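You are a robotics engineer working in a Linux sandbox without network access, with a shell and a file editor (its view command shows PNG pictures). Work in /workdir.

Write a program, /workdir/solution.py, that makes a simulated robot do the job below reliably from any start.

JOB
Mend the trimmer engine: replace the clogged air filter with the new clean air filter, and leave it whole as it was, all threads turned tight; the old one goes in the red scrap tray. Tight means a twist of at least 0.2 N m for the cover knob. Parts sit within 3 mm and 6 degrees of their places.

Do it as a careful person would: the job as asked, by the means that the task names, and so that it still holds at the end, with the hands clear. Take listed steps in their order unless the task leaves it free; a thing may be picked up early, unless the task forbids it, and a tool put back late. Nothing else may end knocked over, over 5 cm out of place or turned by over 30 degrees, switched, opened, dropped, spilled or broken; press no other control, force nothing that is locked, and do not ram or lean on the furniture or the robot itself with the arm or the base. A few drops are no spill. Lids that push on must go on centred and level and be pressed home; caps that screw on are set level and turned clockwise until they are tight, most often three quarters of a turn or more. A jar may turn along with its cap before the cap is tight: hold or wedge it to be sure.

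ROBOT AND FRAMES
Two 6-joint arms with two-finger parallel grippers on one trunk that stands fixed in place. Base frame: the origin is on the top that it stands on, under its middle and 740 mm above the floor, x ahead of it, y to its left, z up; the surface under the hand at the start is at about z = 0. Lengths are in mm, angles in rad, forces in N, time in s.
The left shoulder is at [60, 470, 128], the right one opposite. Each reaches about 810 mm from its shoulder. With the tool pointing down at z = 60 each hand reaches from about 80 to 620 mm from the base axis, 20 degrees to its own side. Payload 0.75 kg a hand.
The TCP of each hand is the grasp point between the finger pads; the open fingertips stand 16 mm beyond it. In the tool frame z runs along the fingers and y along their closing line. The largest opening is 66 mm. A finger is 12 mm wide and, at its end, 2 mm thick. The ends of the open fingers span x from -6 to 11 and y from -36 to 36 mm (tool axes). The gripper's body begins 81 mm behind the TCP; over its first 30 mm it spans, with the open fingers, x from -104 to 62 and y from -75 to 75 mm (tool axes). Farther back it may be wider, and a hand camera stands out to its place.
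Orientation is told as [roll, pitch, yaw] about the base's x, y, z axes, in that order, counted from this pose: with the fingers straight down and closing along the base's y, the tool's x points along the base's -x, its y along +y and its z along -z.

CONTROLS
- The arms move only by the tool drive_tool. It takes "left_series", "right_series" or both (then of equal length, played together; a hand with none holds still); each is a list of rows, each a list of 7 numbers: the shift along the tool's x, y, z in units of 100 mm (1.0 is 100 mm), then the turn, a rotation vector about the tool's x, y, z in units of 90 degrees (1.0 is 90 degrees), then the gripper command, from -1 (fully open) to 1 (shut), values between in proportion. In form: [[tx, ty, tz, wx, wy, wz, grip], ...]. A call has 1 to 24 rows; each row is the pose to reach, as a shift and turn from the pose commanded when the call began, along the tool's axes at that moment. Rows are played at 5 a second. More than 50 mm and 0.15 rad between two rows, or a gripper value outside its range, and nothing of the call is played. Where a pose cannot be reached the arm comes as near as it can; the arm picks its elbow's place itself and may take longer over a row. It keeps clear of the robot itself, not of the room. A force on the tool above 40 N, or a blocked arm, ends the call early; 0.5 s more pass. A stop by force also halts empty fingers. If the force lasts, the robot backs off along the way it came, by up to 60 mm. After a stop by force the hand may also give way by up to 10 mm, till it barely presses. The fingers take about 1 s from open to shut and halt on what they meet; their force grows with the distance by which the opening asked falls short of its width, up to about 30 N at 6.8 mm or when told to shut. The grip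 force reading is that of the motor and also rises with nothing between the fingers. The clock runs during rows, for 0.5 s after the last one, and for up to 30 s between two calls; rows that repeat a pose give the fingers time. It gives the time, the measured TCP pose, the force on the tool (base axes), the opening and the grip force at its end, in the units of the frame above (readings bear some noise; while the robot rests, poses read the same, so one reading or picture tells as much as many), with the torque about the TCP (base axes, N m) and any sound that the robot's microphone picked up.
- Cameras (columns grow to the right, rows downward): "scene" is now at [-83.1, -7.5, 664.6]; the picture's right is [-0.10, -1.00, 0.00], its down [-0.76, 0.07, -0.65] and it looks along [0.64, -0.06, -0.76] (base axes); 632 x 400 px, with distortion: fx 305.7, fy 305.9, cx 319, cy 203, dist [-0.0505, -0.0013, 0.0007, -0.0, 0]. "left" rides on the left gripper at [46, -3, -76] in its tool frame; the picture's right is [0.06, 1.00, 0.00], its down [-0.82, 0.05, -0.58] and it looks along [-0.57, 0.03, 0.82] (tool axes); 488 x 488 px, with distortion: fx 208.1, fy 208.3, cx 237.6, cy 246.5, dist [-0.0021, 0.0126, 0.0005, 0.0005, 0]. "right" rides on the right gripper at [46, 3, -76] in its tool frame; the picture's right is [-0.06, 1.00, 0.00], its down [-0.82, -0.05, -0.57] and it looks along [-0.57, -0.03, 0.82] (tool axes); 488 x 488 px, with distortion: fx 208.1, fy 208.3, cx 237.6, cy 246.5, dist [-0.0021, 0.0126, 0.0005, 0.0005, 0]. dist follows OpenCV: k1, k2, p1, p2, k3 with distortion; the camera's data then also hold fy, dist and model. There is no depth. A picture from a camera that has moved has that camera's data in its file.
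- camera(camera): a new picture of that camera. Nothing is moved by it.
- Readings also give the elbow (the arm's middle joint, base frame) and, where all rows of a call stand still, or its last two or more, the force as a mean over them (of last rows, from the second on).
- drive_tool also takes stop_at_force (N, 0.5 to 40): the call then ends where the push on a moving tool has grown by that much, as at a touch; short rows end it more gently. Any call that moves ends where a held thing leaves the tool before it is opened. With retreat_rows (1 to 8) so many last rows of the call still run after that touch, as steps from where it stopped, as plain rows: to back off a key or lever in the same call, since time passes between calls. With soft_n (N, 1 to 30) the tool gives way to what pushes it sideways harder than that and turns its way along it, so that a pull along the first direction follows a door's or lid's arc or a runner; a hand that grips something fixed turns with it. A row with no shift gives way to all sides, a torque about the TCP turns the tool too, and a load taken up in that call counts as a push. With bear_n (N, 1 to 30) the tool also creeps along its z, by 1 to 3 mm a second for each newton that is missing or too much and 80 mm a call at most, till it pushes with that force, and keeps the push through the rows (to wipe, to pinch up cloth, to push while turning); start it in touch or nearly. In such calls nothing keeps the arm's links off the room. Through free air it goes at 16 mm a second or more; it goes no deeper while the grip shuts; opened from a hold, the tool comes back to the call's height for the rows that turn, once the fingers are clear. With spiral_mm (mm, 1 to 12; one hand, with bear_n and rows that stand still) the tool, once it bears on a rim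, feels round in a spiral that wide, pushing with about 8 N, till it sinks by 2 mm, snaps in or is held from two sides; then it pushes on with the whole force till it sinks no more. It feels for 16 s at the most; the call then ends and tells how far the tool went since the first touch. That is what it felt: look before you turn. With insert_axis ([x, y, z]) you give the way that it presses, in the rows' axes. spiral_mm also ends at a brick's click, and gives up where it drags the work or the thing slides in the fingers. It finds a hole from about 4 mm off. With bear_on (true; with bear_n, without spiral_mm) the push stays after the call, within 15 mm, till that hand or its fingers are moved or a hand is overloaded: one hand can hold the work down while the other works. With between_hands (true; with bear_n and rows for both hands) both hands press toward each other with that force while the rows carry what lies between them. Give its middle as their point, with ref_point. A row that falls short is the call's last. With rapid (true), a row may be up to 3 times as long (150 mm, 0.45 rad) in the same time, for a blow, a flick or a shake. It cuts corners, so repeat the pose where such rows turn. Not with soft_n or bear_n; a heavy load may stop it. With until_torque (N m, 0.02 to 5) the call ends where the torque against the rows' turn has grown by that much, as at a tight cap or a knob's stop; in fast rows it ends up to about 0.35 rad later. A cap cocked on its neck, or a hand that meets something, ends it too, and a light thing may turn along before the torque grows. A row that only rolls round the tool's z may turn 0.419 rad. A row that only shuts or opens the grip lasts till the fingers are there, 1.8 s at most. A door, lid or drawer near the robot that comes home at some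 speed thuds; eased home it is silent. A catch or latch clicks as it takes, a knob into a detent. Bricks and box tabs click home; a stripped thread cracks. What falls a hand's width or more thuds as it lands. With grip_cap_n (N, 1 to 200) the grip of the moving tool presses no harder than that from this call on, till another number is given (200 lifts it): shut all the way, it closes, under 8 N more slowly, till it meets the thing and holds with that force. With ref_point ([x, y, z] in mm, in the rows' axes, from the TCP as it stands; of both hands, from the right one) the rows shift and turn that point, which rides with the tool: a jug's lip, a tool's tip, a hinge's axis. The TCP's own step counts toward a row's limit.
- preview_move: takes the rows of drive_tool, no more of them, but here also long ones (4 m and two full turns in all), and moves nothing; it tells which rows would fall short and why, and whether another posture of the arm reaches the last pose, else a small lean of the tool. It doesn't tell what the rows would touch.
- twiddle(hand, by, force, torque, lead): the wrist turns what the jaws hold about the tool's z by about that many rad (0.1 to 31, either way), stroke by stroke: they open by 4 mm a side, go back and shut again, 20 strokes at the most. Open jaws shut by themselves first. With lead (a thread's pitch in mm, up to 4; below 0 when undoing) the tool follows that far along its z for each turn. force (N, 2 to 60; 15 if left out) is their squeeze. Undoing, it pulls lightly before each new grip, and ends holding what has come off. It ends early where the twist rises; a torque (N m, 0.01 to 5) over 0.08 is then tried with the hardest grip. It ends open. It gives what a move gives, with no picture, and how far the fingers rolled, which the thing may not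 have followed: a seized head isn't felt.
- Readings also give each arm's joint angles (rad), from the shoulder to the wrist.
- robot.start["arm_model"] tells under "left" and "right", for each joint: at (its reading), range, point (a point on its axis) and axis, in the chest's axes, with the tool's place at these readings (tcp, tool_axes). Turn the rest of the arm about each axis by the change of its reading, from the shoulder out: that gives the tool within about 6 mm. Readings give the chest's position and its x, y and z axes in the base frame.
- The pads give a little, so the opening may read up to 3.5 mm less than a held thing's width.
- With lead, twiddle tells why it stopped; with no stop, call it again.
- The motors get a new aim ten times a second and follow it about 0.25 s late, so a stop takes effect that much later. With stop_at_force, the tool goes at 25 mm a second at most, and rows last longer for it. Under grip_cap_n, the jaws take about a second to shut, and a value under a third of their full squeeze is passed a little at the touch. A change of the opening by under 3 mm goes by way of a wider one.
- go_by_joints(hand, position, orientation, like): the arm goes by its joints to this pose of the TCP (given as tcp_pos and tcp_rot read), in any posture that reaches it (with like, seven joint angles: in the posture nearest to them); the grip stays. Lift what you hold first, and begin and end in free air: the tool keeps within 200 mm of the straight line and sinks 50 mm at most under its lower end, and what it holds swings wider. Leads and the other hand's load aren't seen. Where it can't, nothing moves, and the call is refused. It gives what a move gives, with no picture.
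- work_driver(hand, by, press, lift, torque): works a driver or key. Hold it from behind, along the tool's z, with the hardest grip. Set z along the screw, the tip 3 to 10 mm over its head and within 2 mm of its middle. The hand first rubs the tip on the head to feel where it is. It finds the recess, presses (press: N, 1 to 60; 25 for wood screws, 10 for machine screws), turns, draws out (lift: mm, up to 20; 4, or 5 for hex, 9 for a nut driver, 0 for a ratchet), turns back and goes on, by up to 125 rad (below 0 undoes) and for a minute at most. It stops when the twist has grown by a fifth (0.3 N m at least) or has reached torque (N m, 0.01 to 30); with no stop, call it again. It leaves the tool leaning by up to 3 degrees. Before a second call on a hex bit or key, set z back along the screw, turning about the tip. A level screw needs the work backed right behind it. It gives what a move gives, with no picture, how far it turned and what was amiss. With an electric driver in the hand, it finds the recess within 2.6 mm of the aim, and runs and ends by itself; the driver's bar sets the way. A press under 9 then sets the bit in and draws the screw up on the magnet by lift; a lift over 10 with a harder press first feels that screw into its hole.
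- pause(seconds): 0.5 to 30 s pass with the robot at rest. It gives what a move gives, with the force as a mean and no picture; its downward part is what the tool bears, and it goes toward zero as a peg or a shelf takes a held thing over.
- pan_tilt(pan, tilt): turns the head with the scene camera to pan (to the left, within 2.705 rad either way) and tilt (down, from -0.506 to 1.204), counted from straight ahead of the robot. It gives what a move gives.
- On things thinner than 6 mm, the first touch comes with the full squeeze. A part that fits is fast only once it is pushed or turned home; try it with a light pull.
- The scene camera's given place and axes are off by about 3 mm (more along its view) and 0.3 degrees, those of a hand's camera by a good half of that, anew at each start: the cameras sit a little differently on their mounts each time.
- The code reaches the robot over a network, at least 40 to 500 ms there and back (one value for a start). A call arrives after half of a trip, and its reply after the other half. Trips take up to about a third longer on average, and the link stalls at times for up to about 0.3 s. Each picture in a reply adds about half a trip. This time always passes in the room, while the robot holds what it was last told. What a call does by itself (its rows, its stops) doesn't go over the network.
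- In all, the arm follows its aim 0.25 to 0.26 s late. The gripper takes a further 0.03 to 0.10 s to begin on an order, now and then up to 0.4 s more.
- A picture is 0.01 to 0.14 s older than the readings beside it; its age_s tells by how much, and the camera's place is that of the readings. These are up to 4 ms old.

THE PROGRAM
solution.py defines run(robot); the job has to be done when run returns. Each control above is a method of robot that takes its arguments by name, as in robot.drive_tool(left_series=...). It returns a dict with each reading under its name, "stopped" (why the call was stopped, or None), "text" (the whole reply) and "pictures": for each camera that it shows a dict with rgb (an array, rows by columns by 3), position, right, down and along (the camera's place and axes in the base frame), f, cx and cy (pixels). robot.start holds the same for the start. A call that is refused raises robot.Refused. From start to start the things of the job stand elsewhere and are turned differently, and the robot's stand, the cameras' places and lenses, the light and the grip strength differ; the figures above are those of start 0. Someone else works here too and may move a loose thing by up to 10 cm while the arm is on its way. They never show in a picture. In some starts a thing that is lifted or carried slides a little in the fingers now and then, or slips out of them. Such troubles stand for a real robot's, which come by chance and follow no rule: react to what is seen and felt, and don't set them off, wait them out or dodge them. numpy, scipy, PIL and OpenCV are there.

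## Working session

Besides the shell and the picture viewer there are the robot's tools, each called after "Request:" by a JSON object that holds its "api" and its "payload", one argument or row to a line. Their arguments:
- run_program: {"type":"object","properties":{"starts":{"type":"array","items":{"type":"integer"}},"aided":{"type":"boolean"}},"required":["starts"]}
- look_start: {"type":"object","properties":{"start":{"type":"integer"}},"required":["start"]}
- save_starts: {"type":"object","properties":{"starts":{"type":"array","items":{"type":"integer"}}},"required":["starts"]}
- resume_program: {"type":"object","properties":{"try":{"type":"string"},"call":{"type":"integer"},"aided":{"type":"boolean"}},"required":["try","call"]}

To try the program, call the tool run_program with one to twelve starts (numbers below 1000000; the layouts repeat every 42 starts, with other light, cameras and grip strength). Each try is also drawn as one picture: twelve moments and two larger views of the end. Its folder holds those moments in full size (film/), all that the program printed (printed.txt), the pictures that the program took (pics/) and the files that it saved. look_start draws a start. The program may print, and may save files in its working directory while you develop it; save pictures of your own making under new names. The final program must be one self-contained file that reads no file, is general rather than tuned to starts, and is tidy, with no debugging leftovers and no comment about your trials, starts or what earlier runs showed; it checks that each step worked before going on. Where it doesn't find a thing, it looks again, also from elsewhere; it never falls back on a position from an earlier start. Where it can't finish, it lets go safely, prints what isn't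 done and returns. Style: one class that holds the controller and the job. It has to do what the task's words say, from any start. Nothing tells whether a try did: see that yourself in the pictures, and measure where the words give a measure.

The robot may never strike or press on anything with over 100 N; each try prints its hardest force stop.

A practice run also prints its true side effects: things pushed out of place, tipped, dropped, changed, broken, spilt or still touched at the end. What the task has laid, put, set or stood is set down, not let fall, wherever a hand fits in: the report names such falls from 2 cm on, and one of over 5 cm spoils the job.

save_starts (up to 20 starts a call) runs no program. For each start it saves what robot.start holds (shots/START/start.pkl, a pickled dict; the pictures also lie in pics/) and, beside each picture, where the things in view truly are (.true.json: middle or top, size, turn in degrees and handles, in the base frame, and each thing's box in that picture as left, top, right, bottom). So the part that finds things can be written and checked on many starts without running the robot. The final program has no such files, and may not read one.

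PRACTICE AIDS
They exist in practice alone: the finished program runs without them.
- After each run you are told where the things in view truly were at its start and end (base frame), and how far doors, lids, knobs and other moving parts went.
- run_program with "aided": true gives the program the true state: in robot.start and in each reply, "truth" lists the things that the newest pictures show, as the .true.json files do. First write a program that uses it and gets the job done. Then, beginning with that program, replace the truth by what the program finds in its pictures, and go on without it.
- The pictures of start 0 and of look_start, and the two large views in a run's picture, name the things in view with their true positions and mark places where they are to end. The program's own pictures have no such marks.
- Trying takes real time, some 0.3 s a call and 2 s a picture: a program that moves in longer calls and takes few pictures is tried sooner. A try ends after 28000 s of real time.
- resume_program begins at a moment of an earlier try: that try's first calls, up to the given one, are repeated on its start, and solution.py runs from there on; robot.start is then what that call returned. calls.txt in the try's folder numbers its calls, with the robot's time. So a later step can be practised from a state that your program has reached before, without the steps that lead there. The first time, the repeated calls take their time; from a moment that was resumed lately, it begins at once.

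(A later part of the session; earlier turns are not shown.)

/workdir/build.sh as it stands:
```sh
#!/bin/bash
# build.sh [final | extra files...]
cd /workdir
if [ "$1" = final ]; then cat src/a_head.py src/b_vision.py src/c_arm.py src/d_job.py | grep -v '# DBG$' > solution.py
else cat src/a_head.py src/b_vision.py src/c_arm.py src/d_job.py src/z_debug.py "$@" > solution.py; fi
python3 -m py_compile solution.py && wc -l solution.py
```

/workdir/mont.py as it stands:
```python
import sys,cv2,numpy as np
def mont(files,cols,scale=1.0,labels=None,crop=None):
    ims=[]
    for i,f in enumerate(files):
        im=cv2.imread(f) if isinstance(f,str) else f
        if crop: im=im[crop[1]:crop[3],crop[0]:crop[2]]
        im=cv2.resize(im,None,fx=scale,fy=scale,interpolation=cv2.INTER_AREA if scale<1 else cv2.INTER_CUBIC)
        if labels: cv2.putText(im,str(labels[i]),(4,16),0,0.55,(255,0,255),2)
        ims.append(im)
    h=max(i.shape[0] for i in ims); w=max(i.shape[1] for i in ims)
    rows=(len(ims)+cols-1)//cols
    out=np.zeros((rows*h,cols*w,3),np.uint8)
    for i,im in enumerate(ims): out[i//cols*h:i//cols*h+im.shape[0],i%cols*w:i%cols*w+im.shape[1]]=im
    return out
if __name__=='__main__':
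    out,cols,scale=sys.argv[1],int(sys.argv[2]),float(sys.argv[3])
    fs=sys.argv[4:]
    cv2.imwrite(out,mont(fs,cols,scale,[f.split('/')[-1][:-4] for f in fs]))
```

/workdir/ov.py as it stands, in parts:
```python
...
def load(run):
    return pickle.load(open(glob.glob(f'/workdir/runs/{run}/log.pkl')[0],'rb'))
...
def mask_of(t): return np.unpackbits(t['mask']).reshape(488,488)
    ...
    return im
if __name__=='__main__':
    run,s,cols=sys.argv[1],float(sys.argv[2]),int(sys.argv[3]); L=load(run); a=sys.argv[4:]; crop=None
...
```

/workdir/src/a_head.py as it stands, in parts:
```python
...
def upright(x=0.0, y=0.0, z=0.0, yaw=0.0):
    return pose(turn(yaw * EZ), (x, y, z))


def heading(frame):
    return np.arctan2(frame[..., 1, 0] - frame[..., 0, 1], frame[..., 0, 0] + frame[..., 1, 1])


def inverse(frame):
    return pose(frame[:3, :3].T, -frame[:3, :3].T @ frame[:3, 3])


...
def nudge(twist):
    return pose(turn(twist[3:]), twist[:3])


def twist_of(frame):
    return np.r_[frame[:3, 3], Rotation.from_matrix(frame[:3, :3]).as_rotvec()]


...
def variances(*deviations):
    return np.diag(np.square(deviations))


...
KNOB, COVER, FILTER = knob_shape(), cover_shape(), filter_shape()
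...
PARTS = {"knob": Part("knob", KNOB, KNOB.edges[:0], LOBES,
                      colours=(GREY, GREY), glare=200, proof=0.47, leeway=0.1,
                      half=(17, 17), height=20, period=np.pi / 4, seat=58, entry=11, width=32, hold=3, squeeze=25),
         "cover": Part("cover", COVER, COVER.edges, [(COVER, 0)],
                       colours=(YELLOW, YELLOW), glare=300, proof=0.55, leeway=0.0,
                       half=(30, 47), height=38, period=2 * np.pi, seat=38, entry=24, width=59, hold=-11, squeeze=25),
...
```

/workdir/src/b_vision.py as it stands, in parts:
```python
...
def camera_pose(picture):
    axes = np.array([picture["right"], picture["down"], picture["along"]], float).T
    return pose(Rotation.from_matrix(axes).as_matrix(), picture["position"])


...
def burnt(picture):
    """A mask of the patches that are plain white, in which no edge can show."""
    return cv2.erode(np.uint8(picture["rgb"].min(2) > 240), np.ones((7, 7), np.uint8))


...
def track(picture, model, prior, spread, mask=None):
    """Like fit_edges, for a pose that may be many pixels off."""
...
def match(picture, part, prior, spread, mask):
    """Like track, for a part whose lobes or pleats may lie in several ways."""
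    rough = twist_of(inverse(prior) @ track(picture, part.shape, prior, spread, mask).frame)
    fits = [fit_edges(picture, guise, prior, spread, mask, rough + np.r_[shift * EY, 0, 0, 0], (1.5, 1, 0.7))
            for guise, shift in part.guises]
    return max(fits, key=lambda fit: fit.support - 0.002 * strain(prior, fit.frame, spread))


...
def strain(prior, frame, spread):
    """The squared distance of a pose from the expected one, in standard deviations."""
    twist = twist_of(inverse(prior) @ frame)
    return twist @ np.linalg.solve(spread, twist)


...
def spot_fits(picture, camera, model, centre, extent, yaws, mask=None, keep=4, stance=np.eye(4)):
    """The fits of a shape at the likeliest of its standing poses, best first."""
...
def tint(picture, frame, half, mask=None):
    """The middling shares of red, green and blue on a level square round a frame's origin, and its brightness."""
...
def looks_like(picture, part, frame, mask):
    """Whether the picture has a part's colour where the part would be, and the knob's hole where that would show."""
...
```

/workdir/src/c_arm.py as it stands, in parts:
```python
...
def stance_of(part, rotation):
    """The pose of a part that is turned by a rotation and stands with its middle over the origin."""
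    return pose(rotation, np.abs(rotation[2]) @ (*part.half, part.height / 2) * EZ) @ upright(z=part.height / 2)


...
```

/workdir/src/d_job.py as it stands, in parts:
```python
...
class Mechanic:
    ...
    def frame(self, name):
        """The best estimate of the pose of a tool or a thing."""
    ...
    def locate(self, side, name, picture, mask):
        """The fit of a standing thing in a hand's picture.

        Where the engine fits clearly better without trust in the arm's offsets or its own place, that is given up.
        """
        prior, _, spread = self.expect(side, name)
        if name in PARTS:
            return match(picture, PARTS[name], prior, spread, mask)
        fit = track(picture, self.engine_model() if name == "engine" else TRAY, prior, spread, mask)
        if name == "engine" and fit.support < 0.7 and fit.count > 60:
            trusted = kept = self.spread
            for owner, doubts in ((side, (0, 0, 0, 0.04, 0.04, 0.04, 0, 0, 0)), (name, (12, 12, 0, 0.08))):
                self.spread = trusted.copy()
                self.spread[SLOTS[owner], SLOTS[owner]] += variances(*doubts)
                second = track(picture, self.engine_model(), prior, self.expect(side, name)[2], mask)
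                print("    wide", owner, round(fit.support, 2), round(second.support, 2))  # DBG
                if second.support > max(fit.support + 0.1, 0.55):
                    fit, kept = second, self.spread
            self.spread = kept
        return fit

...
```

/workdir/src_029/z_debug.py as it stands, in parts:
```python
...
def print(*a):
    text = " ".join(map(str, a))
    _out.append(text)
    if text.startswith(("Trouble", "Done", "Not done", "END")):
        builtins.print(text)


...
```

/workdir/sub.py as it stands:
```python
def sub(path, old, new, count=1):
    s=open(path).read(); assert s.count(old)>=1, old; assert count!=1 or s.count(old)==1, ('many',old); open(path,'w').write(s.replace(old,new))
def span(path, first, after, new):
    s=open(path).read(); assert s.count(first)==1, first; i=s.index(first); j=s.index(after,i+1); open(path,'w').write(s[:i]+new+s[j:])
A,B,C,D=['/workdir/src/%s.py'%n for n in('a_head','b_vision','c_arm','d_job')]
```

View /workdir/runs/035_start252/film.png

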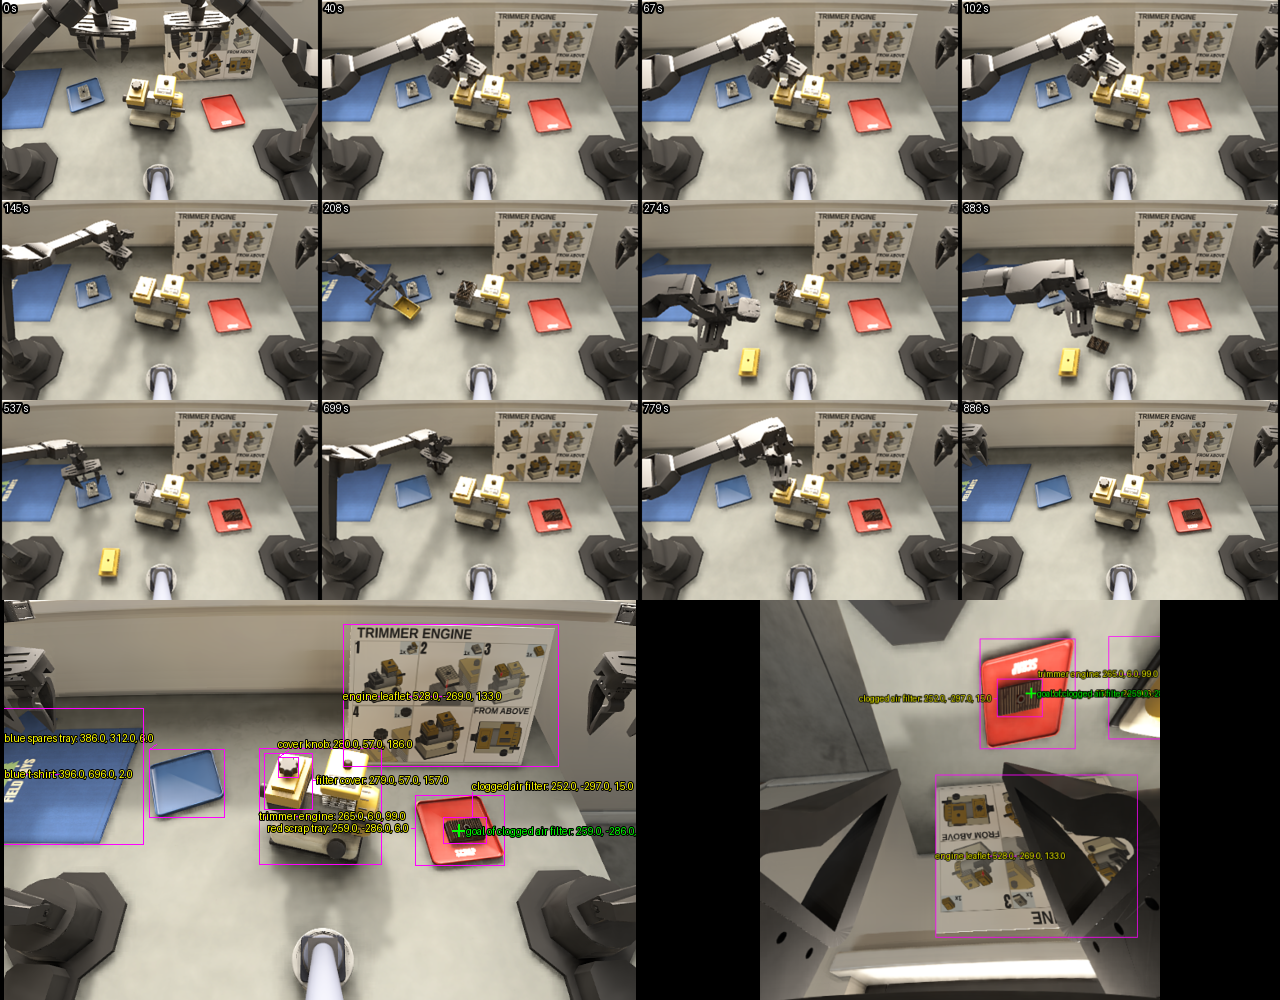

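```bash
cd /workdir; cp solution.py final_035.py; ls runs/035_start252 runs/035_start252/film; ls runs/035_start252/pics | grep png | wc -l; head -c 1500 runs/035_start252/calls.txt; echo; tail -30 runs/035_start252/calls.txt | cut -c1-200
```

```text
runs/035_start252:
calls.txt
film
film.png
pics
printed.txt
solution.py

runs/035_start252/film:
00_0s.png
01_40s.png
02_67s.png
03_102s.png
04_145s.png
05_208s.png
06_274s.png
07_383s.png
08_537s.png
09_699s.png
10_779s.png
11_886s.png
150
1 3.6 s drive_tool
2 4.0 s camera
3 7.8 s drive_tool
4 8.1 s camera
5 9.5 s pan_tilt
6 9.8 s camera
7 13.6 s pan_tilt
8 13.8 s camera
9 19.1 s drive_tool
10 19.4 s camera
11 23.5 s drive_tool
12 23.7 s camera
13 32.9 s drive_tool
14 35.5 s drive_tool
15 35.7 s camera
16 37.4 s drive_tool
17 37.6 s camera
18 39.9 s drive_tool
19 40.9 s drive_tool
20 41.1 s camera
21 41.6 s camera
22 43.3 s drive_tool
23 45.1 s drive_tool
24 48.6 s drive_tool
25 49.9 s drive_tool
26 53.5 s drive_tool
27 53.7 s camera
28 55.5 s drive_tool
29 57.2 s drive_tool
30 60.9 s drive_tool
31 62.0 s drive_tool
32 65.5 s drive_tool
33 65.8 s camera
34 67.5 s drive_tool
35 69.2 s drive_tool
36 72.7 s drive_tool
37 73.9 s drive_tool
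38 77.4 s drive_tool
39 77.6 s camera
40 79.3 s drive_tool
41 80.8 s drive_tool
42 84.4 s drive_tool
43 85.5 s drive_tool
44 89.0 s drive_tool
45 89.2 s camera
46 91.3 s drive_tool
47 92.8 s drive_tool
48 96.5 s drive_tool
49 97.8 s drive_tool
50 101.3 s drive_tool
51 101.5 s camera
52 103.4 s drive_tool
53 104.9 s drive_tool
54 108.6 s drive_tool
55 109.9 s drive_tool
56 113.5 s drive_tool
57 113.8 s camera
58 115.5 s drive_tool
59 117.0 s drive_tool
60 120.6 s drive_tool
61 121.7 s drive_tool
62 125.4 s drive_tool
63 125.7 s camera
64 127.4 s drive_tool
65 129.0 s drive_tool
66 132.5 s drive_tool
67 133.7 s drive_tool
68 134.8 s drive_tool
69 135.7 s drive_tool
70 136.0 s camera
71 142.0 s drive_tool
72 144.5 s drive_tool
73 144.8 s camera
74 147.0 s drive_tool
75 149.8 s drive
426 823.6 s drive_tool
427 825.2 s drive_tool
428 830.7 s drive_tool
429 831.8 s drive_tool
430 835.6 s drive_tool
431 835.8 s camera
432 838.2 s drive_tool
433 843.3 s drive_tool
434 847.6 s drive_tool
435 848.8 s drive_tool
436 852.3 s drive_tool
437 852.5 s camera
438 854.9 s drive_tool
439 858.8 s drive_tool
440 860.2 s drive_tool
441 861.2 s drive_tool
442 862.1 s drive_tool
443 863.0 s drive_tool
444 864.1 s drive_tool
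445 865.0 s drive_tool
446 865.9 s drive_tool
447 866.9 s drive_tool
448 867.8 s drive_tool
449 869.1 s drive_tool
450 870.5 s drive_tool
451 870.7 s camera
452 876.1 s drive_tool
453 878.7 s drive_tool
454 879.0 s camera
455 885.4 s drive_tool
```

```bash
cd /workdir; cat > pp.py <<'EOF'
# pp.py RUN t0 t1 scale cols : montage of a final run's pictures between two times
import sys,glob,cv2
from mont import mont
run,t0,t1,s,cols=sys.argv[1],float(sys.argv[2]),float(sys.argv[3]),float(sys.argv[4]),int(sys.argv[5])
calls=[l.split() for l in open(f'runs/{run}/calls.txt')]
cams=[(int(c[0]),float(c[1])) for c in calls if c[3]=='camera']
fs=sorted([f for f in glob.glob(f'runs/{run}/pics/*.png') if '/000_' not in f],key=lambda f:int(f.split('/')[-1].split('_')[0]))
print(len(cams),len(fs))
sel=[(c,f) for c,f in zip(cams[-len(fs):],fs) if t0<=c[1]<=t1]
ims=[cv2.resize(cv2.imread(f),(int(488*s),int(488*s)),interpolation=cv2.INTER_AREA) for c,f in sel]
cv2.imwrite('v/a.png',mont(ims,cols,1,[f"{c[0]} {c[1]:.0f}s {f.split('_')[-1][0]}" for c,f in sel]))
print(len(sel))
EOF
rm -f v/a.png; python pp.py 035_start252 290 490 0.42 7
```

```text
147 147
21
```

View /workdir/v/a.png

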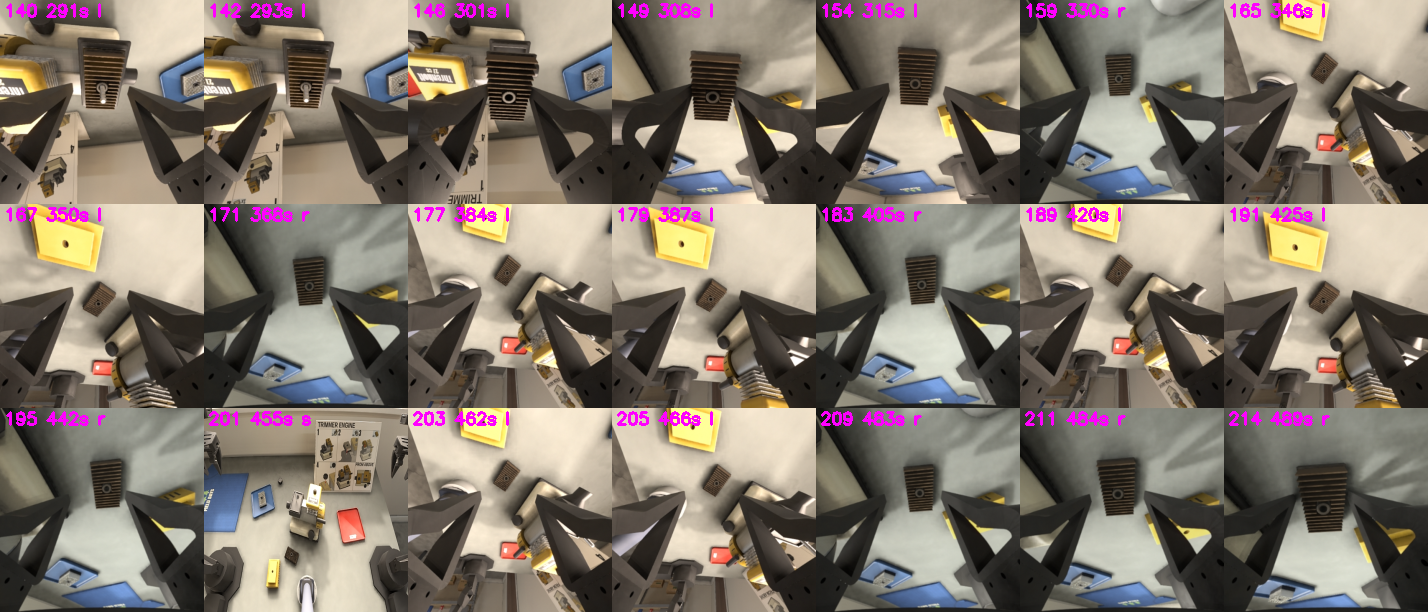

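```bash
cd /workdir; ./build.sh
```

```text
2126 solution.py
```

Request:
{"api": "run_program", "payload": {
  "starts": [252,255]
}}

```text
start 252: the program ran to its end; ended at 560 s after 319 calls; force stops 0; side effects: none; picture: runs/036_start252/film.png
truly, at the start (base frame, mm): trimmer engine middle [261.0, 4.0, 99.0], turned -102.0 degrees; clean air filter middle [386.0, 312.0, 15.0], turned -69.0 degrees; filter cover middle [274.0, 56.0, 157.0], turned -102.0 degrees; cover knob middle [274.0, 56.0, 186.0], turned -102.0 degrees; scrap tray top [259.0, -286.0, 4.0], turned -83.0 degrees; red scrap tray middle [259.0, -286.0, 6.0], turned -83.0 degrees; engine leaflet middle [528.0, -269.0, 133.0], turned -90.0 degrees; blue spares tray middle [386.0, 312.0, 6.0], turned -69.0 degrees
truly, at the end (base frame, mm): trimmer engine middle [264.0, 5.0, 99.0], turned -103.0 degrees; filter cover middle [278.0, 57.0, 157.0], turned -103.0 degrees; cover knob middle [278.0, 56.0, 186.0], turned 139.0 degrees; clogged air filter middle [253.0, -297.0, 15.0], turned 6.0 degrees; scrap tray top [259.0, -286.0, 4.0], turned -83.0 degrees; red scrap tray middle [259.0, -286.0, 6.0], turned -83.0 degrees; blue spares tray middle [386.0, 312.0, 6.0], turned -69.0 degrees; engine leaflet middle [528.0, -269.0, 133.0], turned -90.0 degrees; blue t-shirt middle [396.0, 696.0, 2.0], its own corners (two of the hem, then the upper outer ends) [[229.0, 465.0, 2.0], [562.0, 465.0, 2.0], [648.0, 811.0, 3.0], [144.0, 811.0, 3.0]], the middle of its top edge [396.0, 899.0, 2.0], 100% lying open
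Done: the clean filter is in and the knob is tight.
END t 559.5 calls 319 cpu 65

start 255: the program ran to its end; ended at 500 s after 282 calls; force stops 0; side effects: none; picture: runs/036_start255/film.png
truly, at the start (base frame, mm): trimmer engine middle [261.0, 45.0, 99.0], turned -71.0 degrees; clean air filter middle [241.0, 352.0, 15.0], turned 65.0 degrees; filter cover middle [246.0, 96.0, 157.0], turned -71.0 degrees; cover knob middle [246.0, 96.0, 186.0], turned -71.0 degrees; scrap tray top [311.0, -262.0, 4.0], turned -107.0 degrees; blue spares tray middle [262.0, 326.0, 6.0], turned -96.0 degrees; engine leaflet middle [549.0, -316.0, 133.0], turned -85.0 degrees; red scrap tray middle [311.0, -262.0, 6.0], turned -107.0 degrees
truly, at the end (base frame, mm): trimmer engine middle [261.0, 46.0, 99.0], turned -71.0 degrees; filter cover middle [246.0, 96.0, 157.0], turned -71.0 degrees; cover knob middle [246.0, 97.0, 186.0], turned 154.0 degrees; clogged air filter middle [307.0, -264.0, 15.0], turned 73.0 degrees; scrap tray top [311.0, -261.0, 4.0], turned -107.0 degrees; blue spares tray middle [262.0, 326.0, 6.0], turned -96.0 degrees; red scrap tray middle [311.0, -261.0, 6.0], turned -107.0 degrees; engine leaflet middle [549.0, -316.0, 133.0], turned -85.0 degrees; blue t-shirt middle [396.0, 696.0, 2.0], its own corners (two of the hem, then the upper outer ends) [[229.0, 465.0, 2.0], [562.0, 465.0, 2.0], [648.0, 811.0, 3.0], [144.0, 811.0, 3.0]], the middle of its top edge [396.0, 899.0, 2.0], 100% lying open
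Done: the clean filter is in and the knob is tight.
END t 500.3 calls 282 cpu 57
```

```bash
cd /workdir; sed -n '/^def looks_like/,/^def [a-z_]*(.*$/p' src/b_vision.py | head -40; sed -n '/^def match/,/^def [a-z_]*(.*$/p' src/b_vision.py; grep -n "^def " src/b_vision.py | cut -c1-150; grep -n -A14 "reach_for right old" runs/036_start252/debug.txt | cut -c1-170; grep -n -B8 "reach_for right old" runs/036_start252/debug.txt | cut -c1-170
```

```text
def looks_like(picture, part, frame, mask):
    """Whether the picture has a part's colour where the part would be, and the knob's hole where that would show."""
    shares, brightness = tint(picture, frame @ upright(z=-part.height / 2), part.half[0] / 2, mask)
    facing = frame[:3, 2] @ frame[:3, 3] / np.linalg.norm(frame[:3, 3])
    from_below = int(facing > 0)
    if part.shape is KNOB and abs(facing) > 0.6:
        if is_holed(picture, frame @ upright(z=-part.height * from_below)) != from_below:
            return False
    return np.abs(shares - part.colours[from_below]).max() < 0.115 and brightness < part.glare


def rests(model, solids):
def match(picture, part, prior, spread, mask):
    """Like track, for a part whose lobes or pleats may lie in several ways."""
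    rough = twist_of(inverse(prior) @ track(picture, part.shape, prior, spread, mask).frame)
    fits = [fit_edges(picture, guise, prior, spread, mask, rough + np.r_[shift * EY, 0, 0, 0], (1.5, 1, 0.7))
            for guise, shift in part.guises]
    return max(fits, key=lambda fit: fit.support - 0.002 * strain(prior, fit.frame, spread))


def merit_of(fit, few=40):
8:def camera_pose(picture):
13:def project(picture, points):
25:def shadow(picture, frame, boxes, margin=0.0):
36:def finger_mask(picture, mount, opening):
51:def burnt(picture):
56:def outline(edges, eye):
74:def hidden(points, eye, solids):
83:def sight(picture, model, frame, mask=None):
101:def pixel_slopes(picture, frame, points):
108:def steps_across(image, kinds, pixels, normals, reach):
127:def fit_edges(picture, model, prior, spread, mask=None, start=np.zeros(6), widths=(3, 2, 1.3, 0.9, 0.7)):
153:def grain(picture, blur, mask=None):
168:def agreement(picture, field, model, frame, twists):
180:def track(picture, model, prior, spread, mask=None):
193:def match(picture, part, prior, spread, mask):
201:def merit_of(fit, few=40):
206:def strain(prior, frame, spread):
212:def scan(picture, camera, model, centre, extent, yaws, mask, keep, stance):
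233:def spot_fits(picture, camera, model, centre, extent, yaws, mask=None, keep=4, stance=np.eye(4)):
242:def colours(picture, frame, points, mask=None):
251:def tint(picture, frame, half, mask=None):
260:def ring_round(image, radius):
266:def is_holed(picture, frame):
273:def looks_like(picture, part, frame, mask):
284:def rests(model, solids):
301:def likeness(picture, field, edges, frames):
313:def perch_of(part, solids, views):
339:def table_end(picture, camera):
347:def filter_places(picture, camera, mask):
160:[reach_for right old] n=122 t=218
161-    d123 t223 l to [260. 423. 310.] err [ 1.51 -0.35 -1.22] [0.46 0.61 0.27] F [0.6, -0.3, -4.8] w 62.4 n 18 
162-    d125 t232 r to [110. 144. 101.] err [-8.69 -0.13 -2.73] [-0.02  0.46 -0.99] F [-1.7, -14.7, -0.5] w 65.7 n 35 
163-    p126 engine/ sup 0.00 n 0 strain 0 [0. 0. 0.] [0. 0. 0.]
164-    p126 old/table sup 0.88 n 196 strain 1 [ 3.59 -9.57  0.16] [-2.37  0.22  0.31]
165-    d127 t234 r to [110. 147.  51.] err [ 1.51  3.12 -2.52] [ 0.29  0.33 -0.06] F [0.4, 2.1, 4.0] w 63.2 n 3 
166-    p128 engine/ sup 0.00 n 0 strain 0 [0. 0. 0.] [0. 0. 0.]
167-    p128 old/table sup 0.85 n 194 strain 4 [ 1.88 -0.99  0.81] [-0.27  1.22  0.03]
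168-    d129 t236 r to [110. 147.  51.] err [ -0.18  -4.65 -22.26] [-0.15  1.96 -0.02] F [1.6, 23.3, -0.4] w 63.2 n 1 
169-    p130 engine/ sup 0.00 n 0 strain 0 [0. 0. 0.] [0. 0. 0.]
170-    p130 old/table sup 0.85 n 194 strain 2 [ 0.36 -0.47 -0.37] [-0.28  0.21  0.  ]
171-    d131 t238 r to [110. 146.  51.] err [-0.32 -1.89 -3.51] [ 0.17  0.39 -0.08] F [0.1, 1.9, -5.6] w 63.2 n 2 
172-    p132 engine/ sup 0.00 n 0 strain 0 [0. 0. 0.] [0. 0. 0.]
173-    p132 old/table sup 0.86 n 195 strain 1 [-0.24  0.12 -0.48] [-0.26 -0.01 -0.03]
174-    d133 t240 r to [110. 146.  51.] err [-0.51 -0.98 -0.62] [ 0.16  0.22 -0.21] F [-0.7, -10.0, 0.7] w 63.2 n 1 
152-    d118 t213 l to [110. 153.  38.] err [ 0.38  0.88 -1.23] [-0.21 -0.05  0.28] F [0.6, 0.1, 3.1] w 44.3 n 4 
153-    ! 119 ["stopped in row 9 (left hand): the force on the tool changed by as much as was asked; the commanded pose now lies on the row's line"]
154-    d119 t215 l to [110. 153.  14.] err [ 0.43 -0.16  9.92] [-0.06 -0.48  0.27] F [0.3, 1.4, -0.3] w 44.3 n 12 STOP
155-    d121 t218 l to [110. 154.  53.] err [ 0.1   0.45 -0.15] [-0.22  0.28  0.03] F [-0.6, -0.7, -5.5] w 62.4 n 3 
156-    p122 engine/ sup 0.80 n 43 strain 0 [ 0.24  0.07 -0.16] [0.02 0.02 0.02]
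157-    p122 old/table sup 0.91 n 195 strain 0 [-0.27 -0.27 -0.29] [ 0.18 -0.1  -0.16]
158-[plan old] n=122 t=218
159-   -> ['right', ([0.0, 2.0, 4.0], -90, [-0.0, -0.2]), ([262.0, -283.0, 26.0], 7, [0.0, 0.0]), True] 0.1s
160:[reach_for right old] n=122 t=218
```

```bash
cd /workdir; sed -n '/^def track/,/^def match/p;/^def spot_fits/,/^def ring_round/p' src/b_vision.py; sed -n '/def __init__/,/def read_angles/p;/def calibrate/,/def snap/p' src/d_job.py; cat > a24.py <<'EOF'
from ov import *
def fpic(run,n):
    calls=[l.split() for l in open(f'runs/{run}/calls.txt')]
    cams=[int(c[0]) for c in calls if c[3]=='camera']
    fs=sorted([f for f in glob.glob(f'runs/{run}/pics/*.png') if '/000_' not in f],key=lambda f:int(f.split('/')[-1].split('_')[0]))
    f=fs[cams.index(n)-len(cams)]; j=json.load(open(f[:-4]+'.json')); j=j.get('camera',j); j['rgb']=cv2.imread(f)[...,::-1].copy(); return j
if __name__=='__main__':
  part=PARTS['old']
  for n in (154,159,167,171,179,183,191,195,205,209,211,214):
    p=fpic('035_start252',n); cam=camera_pose(p); m=burnt(p)*0
    fits=spot_fits(p,cam,FILTER,(110,153,0),(50,50),np.arange(0,np.pi,np.pi/24),m,3,stance_of(part,np.eye(3)))
    fits=[match(p,part,f.frame,variances(4,4,4,.05,.05,.05),m) for f in fits]
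    f=max(fits,key=merit_of); W=cam@f.frame
    print(n,round(f.support,2),f.count,W[:3,3],round(np.degrees(heading(W))%180),W[2,:2].round(3),tint(p,f.frame@upright(z=-11),part.half[0]/2,m),looks_like(p,part,f.frame,m))
EOF
python a24.py
```

```text
def track(picture, model, prior, spread, mask=None):
    """Like fit_edges, for a pose that may be many pixels off."""
    chance, root = np.random.default_rng(0), np.linalg.cholesky(spread)
    draws = 1.3 * chance.normal(size=(3000, 6))
    for blur, scatter in ((5, 0.5), (3, 0.3), (2, 0.15), (1.5, 0)):
        scores = agreement(picture, grain(picture, blur, mask), model, prior, draws @ root.T)
        draws = np.repeat(draws[np.argsort(0.002 * (draws ** 2).sum(1) - scores)[:50]], 40, 0)
        draws += scatter * chance.normal(size=draws.shape)
    starts = [np.zeros(6), *draws[:1200:400] @ root.T]
    fits = [fit_edges(picture, model, prior, spread, mask, start) for start in starts]
    return max(fits, key=lambda fit: fit.support - 0.002 * strain(prior, fit.frame, spread))


def match(picture, part, prior, spread, mask):
def spot_fits(picture, camera, model, centre, extent, yaws, mask=None, keep=4, stance=np.eye(4)):
    """The fits of a shape at the likeliest of its standing poses, best first."""
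    axes = twist_map(pose(stance[:3, :3].T))
    spread = axes @ variances(12, 12, 3, 0.006, 0.006, 0.15) @ axes.T
    fits = [fit_edges(picture, model, inverse(camera) @ frame, spread, mask)
            for frame in scan(picture, camera, model, np.array(centre, float), extent, yaws, mask, keep, stance)]
    return sorted(fits, key=lambda fit: -fit.support)


def colours(picture, frame, points, mask=None):
    """The colours at points of a frame that is given in the camera's, and which of them are in sight."""
    seen = carry(frame, points)
    at = project(picture, seen).astype(np.float32).reshape(len(points), -1, 2)
    clear = np.ones(picture["rgb"].shape[:2], np.uint8) if mask is None else 1 - mask
    known = (cv2.remap(clear, at, None, cv2.INTER_NEAREST) > 0).reshape(seen.shape[:-1]) & (seen[..., 2] > 30)
    return cv2.remap(picture["rgb"], at, None, cv2.INTER_LINEAR).reshape(seen.shape).astype(np.float32), known


def tint(picture, frame, half, mask=None):
    """The middling shares of red, green and blue on a level square round a frame's origin, and its brightness."""
    values, known = colours(picture, frame, lattice((-half, -half, 0), (half, half, 0), half / 8), mask)
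    if not known.any():
        return np.ones(3) / 3, 255
    values = values[known] + 3
    return np.median(values / values.sum(1, keepdims=True), 0), np.median(values)


def ring_round(image, radius):
    def __init__(self, robot):
        self.robot, self.readings = robot, robot.start
        self.chain = {side: chain_of(robot.start["arm_model"][side], robot.start["chest position"]) for side in SIDES}
        self.shoulder = {side: self.chain[side].points[1] for side in SIDES}
        self.angles = {side: self.read_angles(side) for side in SIDES}
        self.slack = {side: np.zeros(6) for side in SIDES}
        self.opening = {side: OPEN for side in SIDES}
        self.resting = {side: False for side in SIDES}
        self.mount, self.scenery, self.chance = {}, [], np.random.default_rng(0)
        self.state = np.zeros(42)
        self.spread = variances(*2 * OFFSETS, *24 * [1])
        self.owner = {"knob": "engine", "cover": "engine", "old": "engine", "new": None}
        self.within = {name: upright(z=part.seat) for name, part in PARTS.items()}
        self.last, self.margin = {}, MARGIN
        self.mapped = self.laid = self.tight = self.checked = False

    # Where things are

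    def read_angles(self, side):
    def calibrate(self, side):
        """Finds how a hand's camera sits, from the fingers in its pictures."""
        fits = []
        for reply in (self.robot.start, None):
            readings = reply or self.readings
            picture = (reply or self.call("camera", camera=side))["pictures"][side]
            prior = inverse(camera_pose(picture)) @ tool_of(readings, side)
            fits += [fit_edges(picture, fingers_shape(readings[side + "_width"]), prior,
                               variances(3, 3, 3, 0.003, 0.003, 0.003), None, np.r_[depth * prior[2, :3], 0, 0, 0],
                               (4, 3, 2, 1.3, 0.8)) for depth in range(-6, 7, 3)]
        self.mount[side] = inverse(max(fits, key=lambda fit: fit.support).frame)

    def snap(self, side):
154 0.74 195 [116.07  83.1   24.75] 164 [0.03 0.04] (array([0.41, 0.33, 0.25], dtype=float32), np.float32(41.0)) True
159 0.88 197 [130.29 100.38  18.88] 158 [ 0.01 -0.06] (array([0.39, 0.34, 0.27], dtype=float32), np.float32(50.0)) True
167 0.69 180 [122.9   89.11  30.24] 163 [0.02 0.05] (array([0.42, 0.33, 0.25], dtype=float32), np.float32(74.0)) True
171 0.89 196 [129.3   99.22  18.39] 158 [-0.   -0.07] (array([0.39, 0.34, 0.27], dtype=float32), np.float32(38.0)) True
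179 0.7 170 [120.72  86.99  28.63] 164 [-0.02  0.06] (array([0.42, 0.33, 0.25], dtype=float32), np.float32(72.0)) True
183 0.89 196 [129.51  99.09  18.12] 158 [-0.01 -0.07] (array([0.39, 0.34, 0.27], dtype=float32), np.float32(42.0)) True
191 0.55 174 [125.39 101.78  28.67] 162 [0.04 0.04] (array([0.42, 0.33, 0.25], dtype=float32), np.float32(78.0)) True
195 0.9 198 [129.24  98.92  18.01] 158 [-0.01 -0.07] (array([0.39, 0.34, 0.27], dtype=float32), np.float32(41.0)) True
205 0.69 164 [110.08  86.72  29.65] 164 [-0.03  0.02] (array([0.41, 0.33, 0.25], dtype=float32), np.float32(70.0)) True
209 0.89 196 [129.25  99.4   18.26] 158 [-0.01 -0.07] (array([0.39, 0.34, 0.27], dtype=float32), np.float32(39.0)) True
211 0.88 196 [128.12  99.07  19.22] 158 [-0.01 -0.06] (array([0.39, 0.34, 0.27], dtype=float32), np.float32(36.0)) True
214 0.87 194 [126.78  97.97  19.9 ] 159 [-0.01 -0.06] (array([0.39, 0.34, 0.27], dtype=float32), np.float32(31.0)) True
```

```bash
cd /workdir; sed -n '/^def grain/,/^def track/p;/^def scan/,/^def spot_fits/p' src/b_vision.py; grep -n "^OFFSETS" src/*.py; cat > a25.py <<'EOF'
from a24 import *
import time
L=load('036_start252'); t=[t for t in L['traces'] if t['n']==126 and t['name']=='old'][0]
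S=t['spread']; print(np.sqrt(np.diag(S)))
part=PARTS['old']; p=fpic('035_start252',159); cam=camera_pose(p); m=mask_of(t)
fits=spot_fits(p,cam,FILTER,(110,100,0),(50,50),np.arange(0,np.pi,np.pi/24),m,3,stance_of(part,np.eye(3)))
f=max([match(p,part,f.frame,variances(4,4,4,.05,.05,.05),m) for f in fits],key=merit_of)
rng=np.random.default_rng(1); R=np.linalg.cholesky(S); res=[]
t0=time.time()
for k in range(40):
    z=rng.normal(size=6); prior=f.frame@inverse(nudge(R@z))
    g=match(p,part,prior,S,m); e=twist_of(inverse(f.frame)@g.frame)
    res.append((round(float(z@z),1),round(g.support,2),round(float(np.linalg.norm(e[:3])),1)))
print(time.time()-t0,sorted(res))
EOF
python a25.py
```

```text
def grain(picture, blur, mask=None):
    """The run of the edges near each pixel, as a complex number at twice their normal's angle."""
    image = cv2.GaussianBlur(picture["rgb"].astype(np.float32), (0, 0), 0.7)
    gx, gy = cv2.Sobel(image, -1, 1, 0, scale=0.25), cv2.Sobel(image, -1, 0, 1, scale=0.25)
    xx, yy, xy = (gx * gx).sum(2), (gy * gy).sum(2), (gx * gy).sum(2)
    field = np.dstack([xx - yy, 2 * xy]) / (xx + yy + 14.0 ** 2)[..., None]
    if mask is not None:
        field[mask > 0] = 0
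    field = cv2.GaussianBlur(field, (0, 0), blur)
    field = field[..., 0] + 1j * field[..., 1]
    field /= np.abs(field) + 1.0 / blur
    field[[0, -1]] = field[:, [0, -1]] = 0
    return field


def agreement(picture, field, model, frame, twists):
    """How well a shape's edges run with the picture's, for small twists from a pose."""
    _, points, pixels, normals = sight(picture, model, frame)
    if len(points) < 10:
        return np.zeros(len(twists))
    pick = np.linspace(0, len(points) - 1, min(200, len(points))).astype(int)
    slopes = pixel_slopes(picture, frame, points[pick]).reshape(6, -1)
    at = (twists @ slopes + pixels[pick].ravel() + 0.5).astype(np.int32)
    columns, rows = at[:, 0::2].clip(0, field.shape[1] - 1), at[:, 1::2].clip(0, field.shape[0] - 1)
    return (field[rows, columns] @ (normals[pick, 0] - 1j * normals[pick, 1]) ** 2).real / (len(pick) + 10)


def track(picture, model, prior, spread, mask=None):
def scan(picture, camera, model, centre, extent, yaws, mask, keep, stance):
    """The likeliest poses of a shape that stands in a stance, at one of the yaws, within a level rectangle."""
    field, to_camera, found = grain(picture, 2.0, mask), inverse(camera), []
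    counts = np.ceil(np.divide(extent, carry(to_camera, centre)[2].clip(200) / 10)).astype(int)
    tile = np.divide(extent, counts)
    for i, j in product(*[np.arange(1 - count, count, 2) for count in counts]):
        middle = centre + np.r_[tile * (i, j), 0]
        step = 3.5 * carry(to_camera, middle)[2] / picture["f"]
        if step > 0.8:
            shifts = lattice((*-tile, 0), (*tile, 0), step)
            for yaw in yaws:
                frame = upright(*middle, yaw) @ stance
                scores = agreement(picture, field, model, to_camera @ frame, np.c_[shifts @ frame[:3, :3], 0 * shifts])
                found.append((scores.max(), upright(*shifts[np.argmax(scores)]) @ frame))
    chosen = []
    for _, frame in sorted(found, key=lambda item: -item[0]):
        if len(chosen) < keep and all(np.linalg.norm(frame[:3, 3] - other[:3, 3]) > 10 for other in chosen):
            chosen.append(frame)
    return chosen


def spot_fits(picture, camera, model, centre, extent, yaws, mask=None, keep=4, stance=np.eye(4)):
src/d_job.py:10:OFFSETS = (0.02, 0.02, 0.02, 0.06, 0.05, 0.06, 2, 2, 2)
[21.12 15.   14.89  0.06  0.06  0.07]
9.512686252593994 [(0.4, np.float64(0.89), 0.0), (1.0, np.float64(0.89), 0.1), (1.1, np.float64(0.89), 0.1), (1.2, np.float64(0.88), 0.1), (1.2, np.float64(0.89), 0.0), (2.0, np.float64(0.88), 0.1), (2.1, np.float64(0.88), 0.2), (2.1, np.float64(0.89), 0.1), (2.2, np.float64(0.89), 0.3), (2.4, np.float64(0.88), 0.2), (2.5, np.float64(0.88), 0.4), (2.7, np.float64(0.88), 0.2), (2.7, np.float64(0.88), 0.4), (3.3, np.float64(0.89), 0.1), (3.3, np.float64(0.89), 0.2), (3.4, np.float64(0.88), 0.3), (3.6, np.float64(0.88), 0.5), (4.3, np.float64(0.89), 0.1), (4.4, np.float64(0.88), 0.2), (4.4, np.float64(0.89), 0.1), (4.6, np.float64(0.89), 0.1),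 (4.6, np.float64(0.9), 0.2), (4.8, np.float64(0.89), 0.1), (4.9, np.float64(0.89), 0.3), (5.0, np.float64(0.88), 0.3), (5.0, np.float64(0.89), 0.2), (5.2, np.float64(0.89), 0.2), (5.3, np.float64(0.87), 0.3), (5.8, np.float64(0.88), 0.1), (6.4, np.float64(0.88), 0.1), (6.6, np.float64(0.9), 0.5), (6.8, np.float64(0.52), 18.2), (7.1, np.float64(0.86), 0.6), (7.3, np.float64(0.88), 0.3), (10.1, np.float64(0.9), 0.7), (10.9, np.float64(0.89), 0.3), (11.2, np.float64(0.59), 12.1), (11.5, np.float64(0.87), 0.3), (12.2, np.float64(0.87), 0.7), (18.6, np.float64(0.51), 8.3)]
```

```bash
cd /workdir; cat > a26.py <<'EOF'
from a24 import *
import time
L=load('036_start252'); t=[t for t in L['traces'] if t['n']==126 and t['name']=='old'][0]
S=t['spread']; part=PARTS['old']; m=mask_of(t)
def better(picture, part, prior, spread, mask):
    fit=match(picture, part, prior, spread, mask)
    sizes,axes=np.linalg.eigh(spread)
    for shift in (axes*np.sqrt(sizes)).T[3:]:
        for sign in (1.5,-1.5):
            if fit.support<0.7:
                fit=max(fit,match(picture,part,prior@nudge(sign*shift),spread,mask),key=lambda f:f.support)
    return fit
for n in (159,171):
    p=fpic('035_start252',n); cam=camera_pose(p)
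    fits=spot_fits(p,cam,FILTER,(110,100,0),(50,50),np.arange(0,np.pi,np.pi/24),m,3,stance_of(part,np.eye(3)))
    f=max([match(p,part,f.frame,variances(4,4,4,.05,.05,.05),m) for f in fits],key=merit_of)
    for fn in (match,better):
        rng=np.random.default_rng(n); R=np.linalg.cholesky(S); ok=0; wrong=0; t0=time.time()
        for k in range(60):
            z=1.3*rng.normal(size=6); prior=f.frame@inverse(nudge(R@z))
            g=fn(p,part,prior,S,m); e=np.linalg.norm(twist_of(inverse(f.frame)@g.frame)[:3])
            ok+=e<2; wrong+=(e>=2 and g.support>=0.64)
        print(n,fn.__name__,ok,wrong,round(time.time()-t0))
EOF
python a26.py
```

```text
159 match 55 0 14
159 better 60 0 18
171 match 49 1 15
171 better 59 0 21
```

```bash
cd /workdir; python - <<'EOF'
from sub import *
sub(B,'''def merit_of(fit, few=40):''','''def seek(picture, part, prior, spread, mask):
    """Like match; where that fits badly, it begins anew from both sides along each very uncertain direction."""
    fit, (sizes, axes) = match(picture, part, prior, spread, mask), np.linalg.eigh(spread)
    for shift, share in product((axes * np.sqrt(np.abs(sizes))).T[sizes > 8 ** 2], (1.5, -1.5)):
        if fit.support < 0.7:
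            trial = match(picture, part, prior @ nudge(share * shift), spread, mask)
            if trial.support > fit.support + 0.04 and strain(prior, trial.frame, spread) < 20:
                fit = trial
    return fit


def merit_of(fit, few=40):''')
sub(D,'''            return match(picture, PARTS[name], prior, spread, mask)
        fit = track(''','''            return seek(picture, PARTS[name], prior, spread, mask)
        fit = track(''')
EOF
sed -i 's/for fn in (match,better)/for fn in (seek,)/' a26.py; python a26.py; ./build.sh; rm -f v/a.png; grep -c . runs/035_start255/calls.txt; python pp.py 035_start255 160 260 0.42 7
```

```text
159 seek 60 0 17
171 seek 58 0 18
2137 solution.py
305
97 97
16
```

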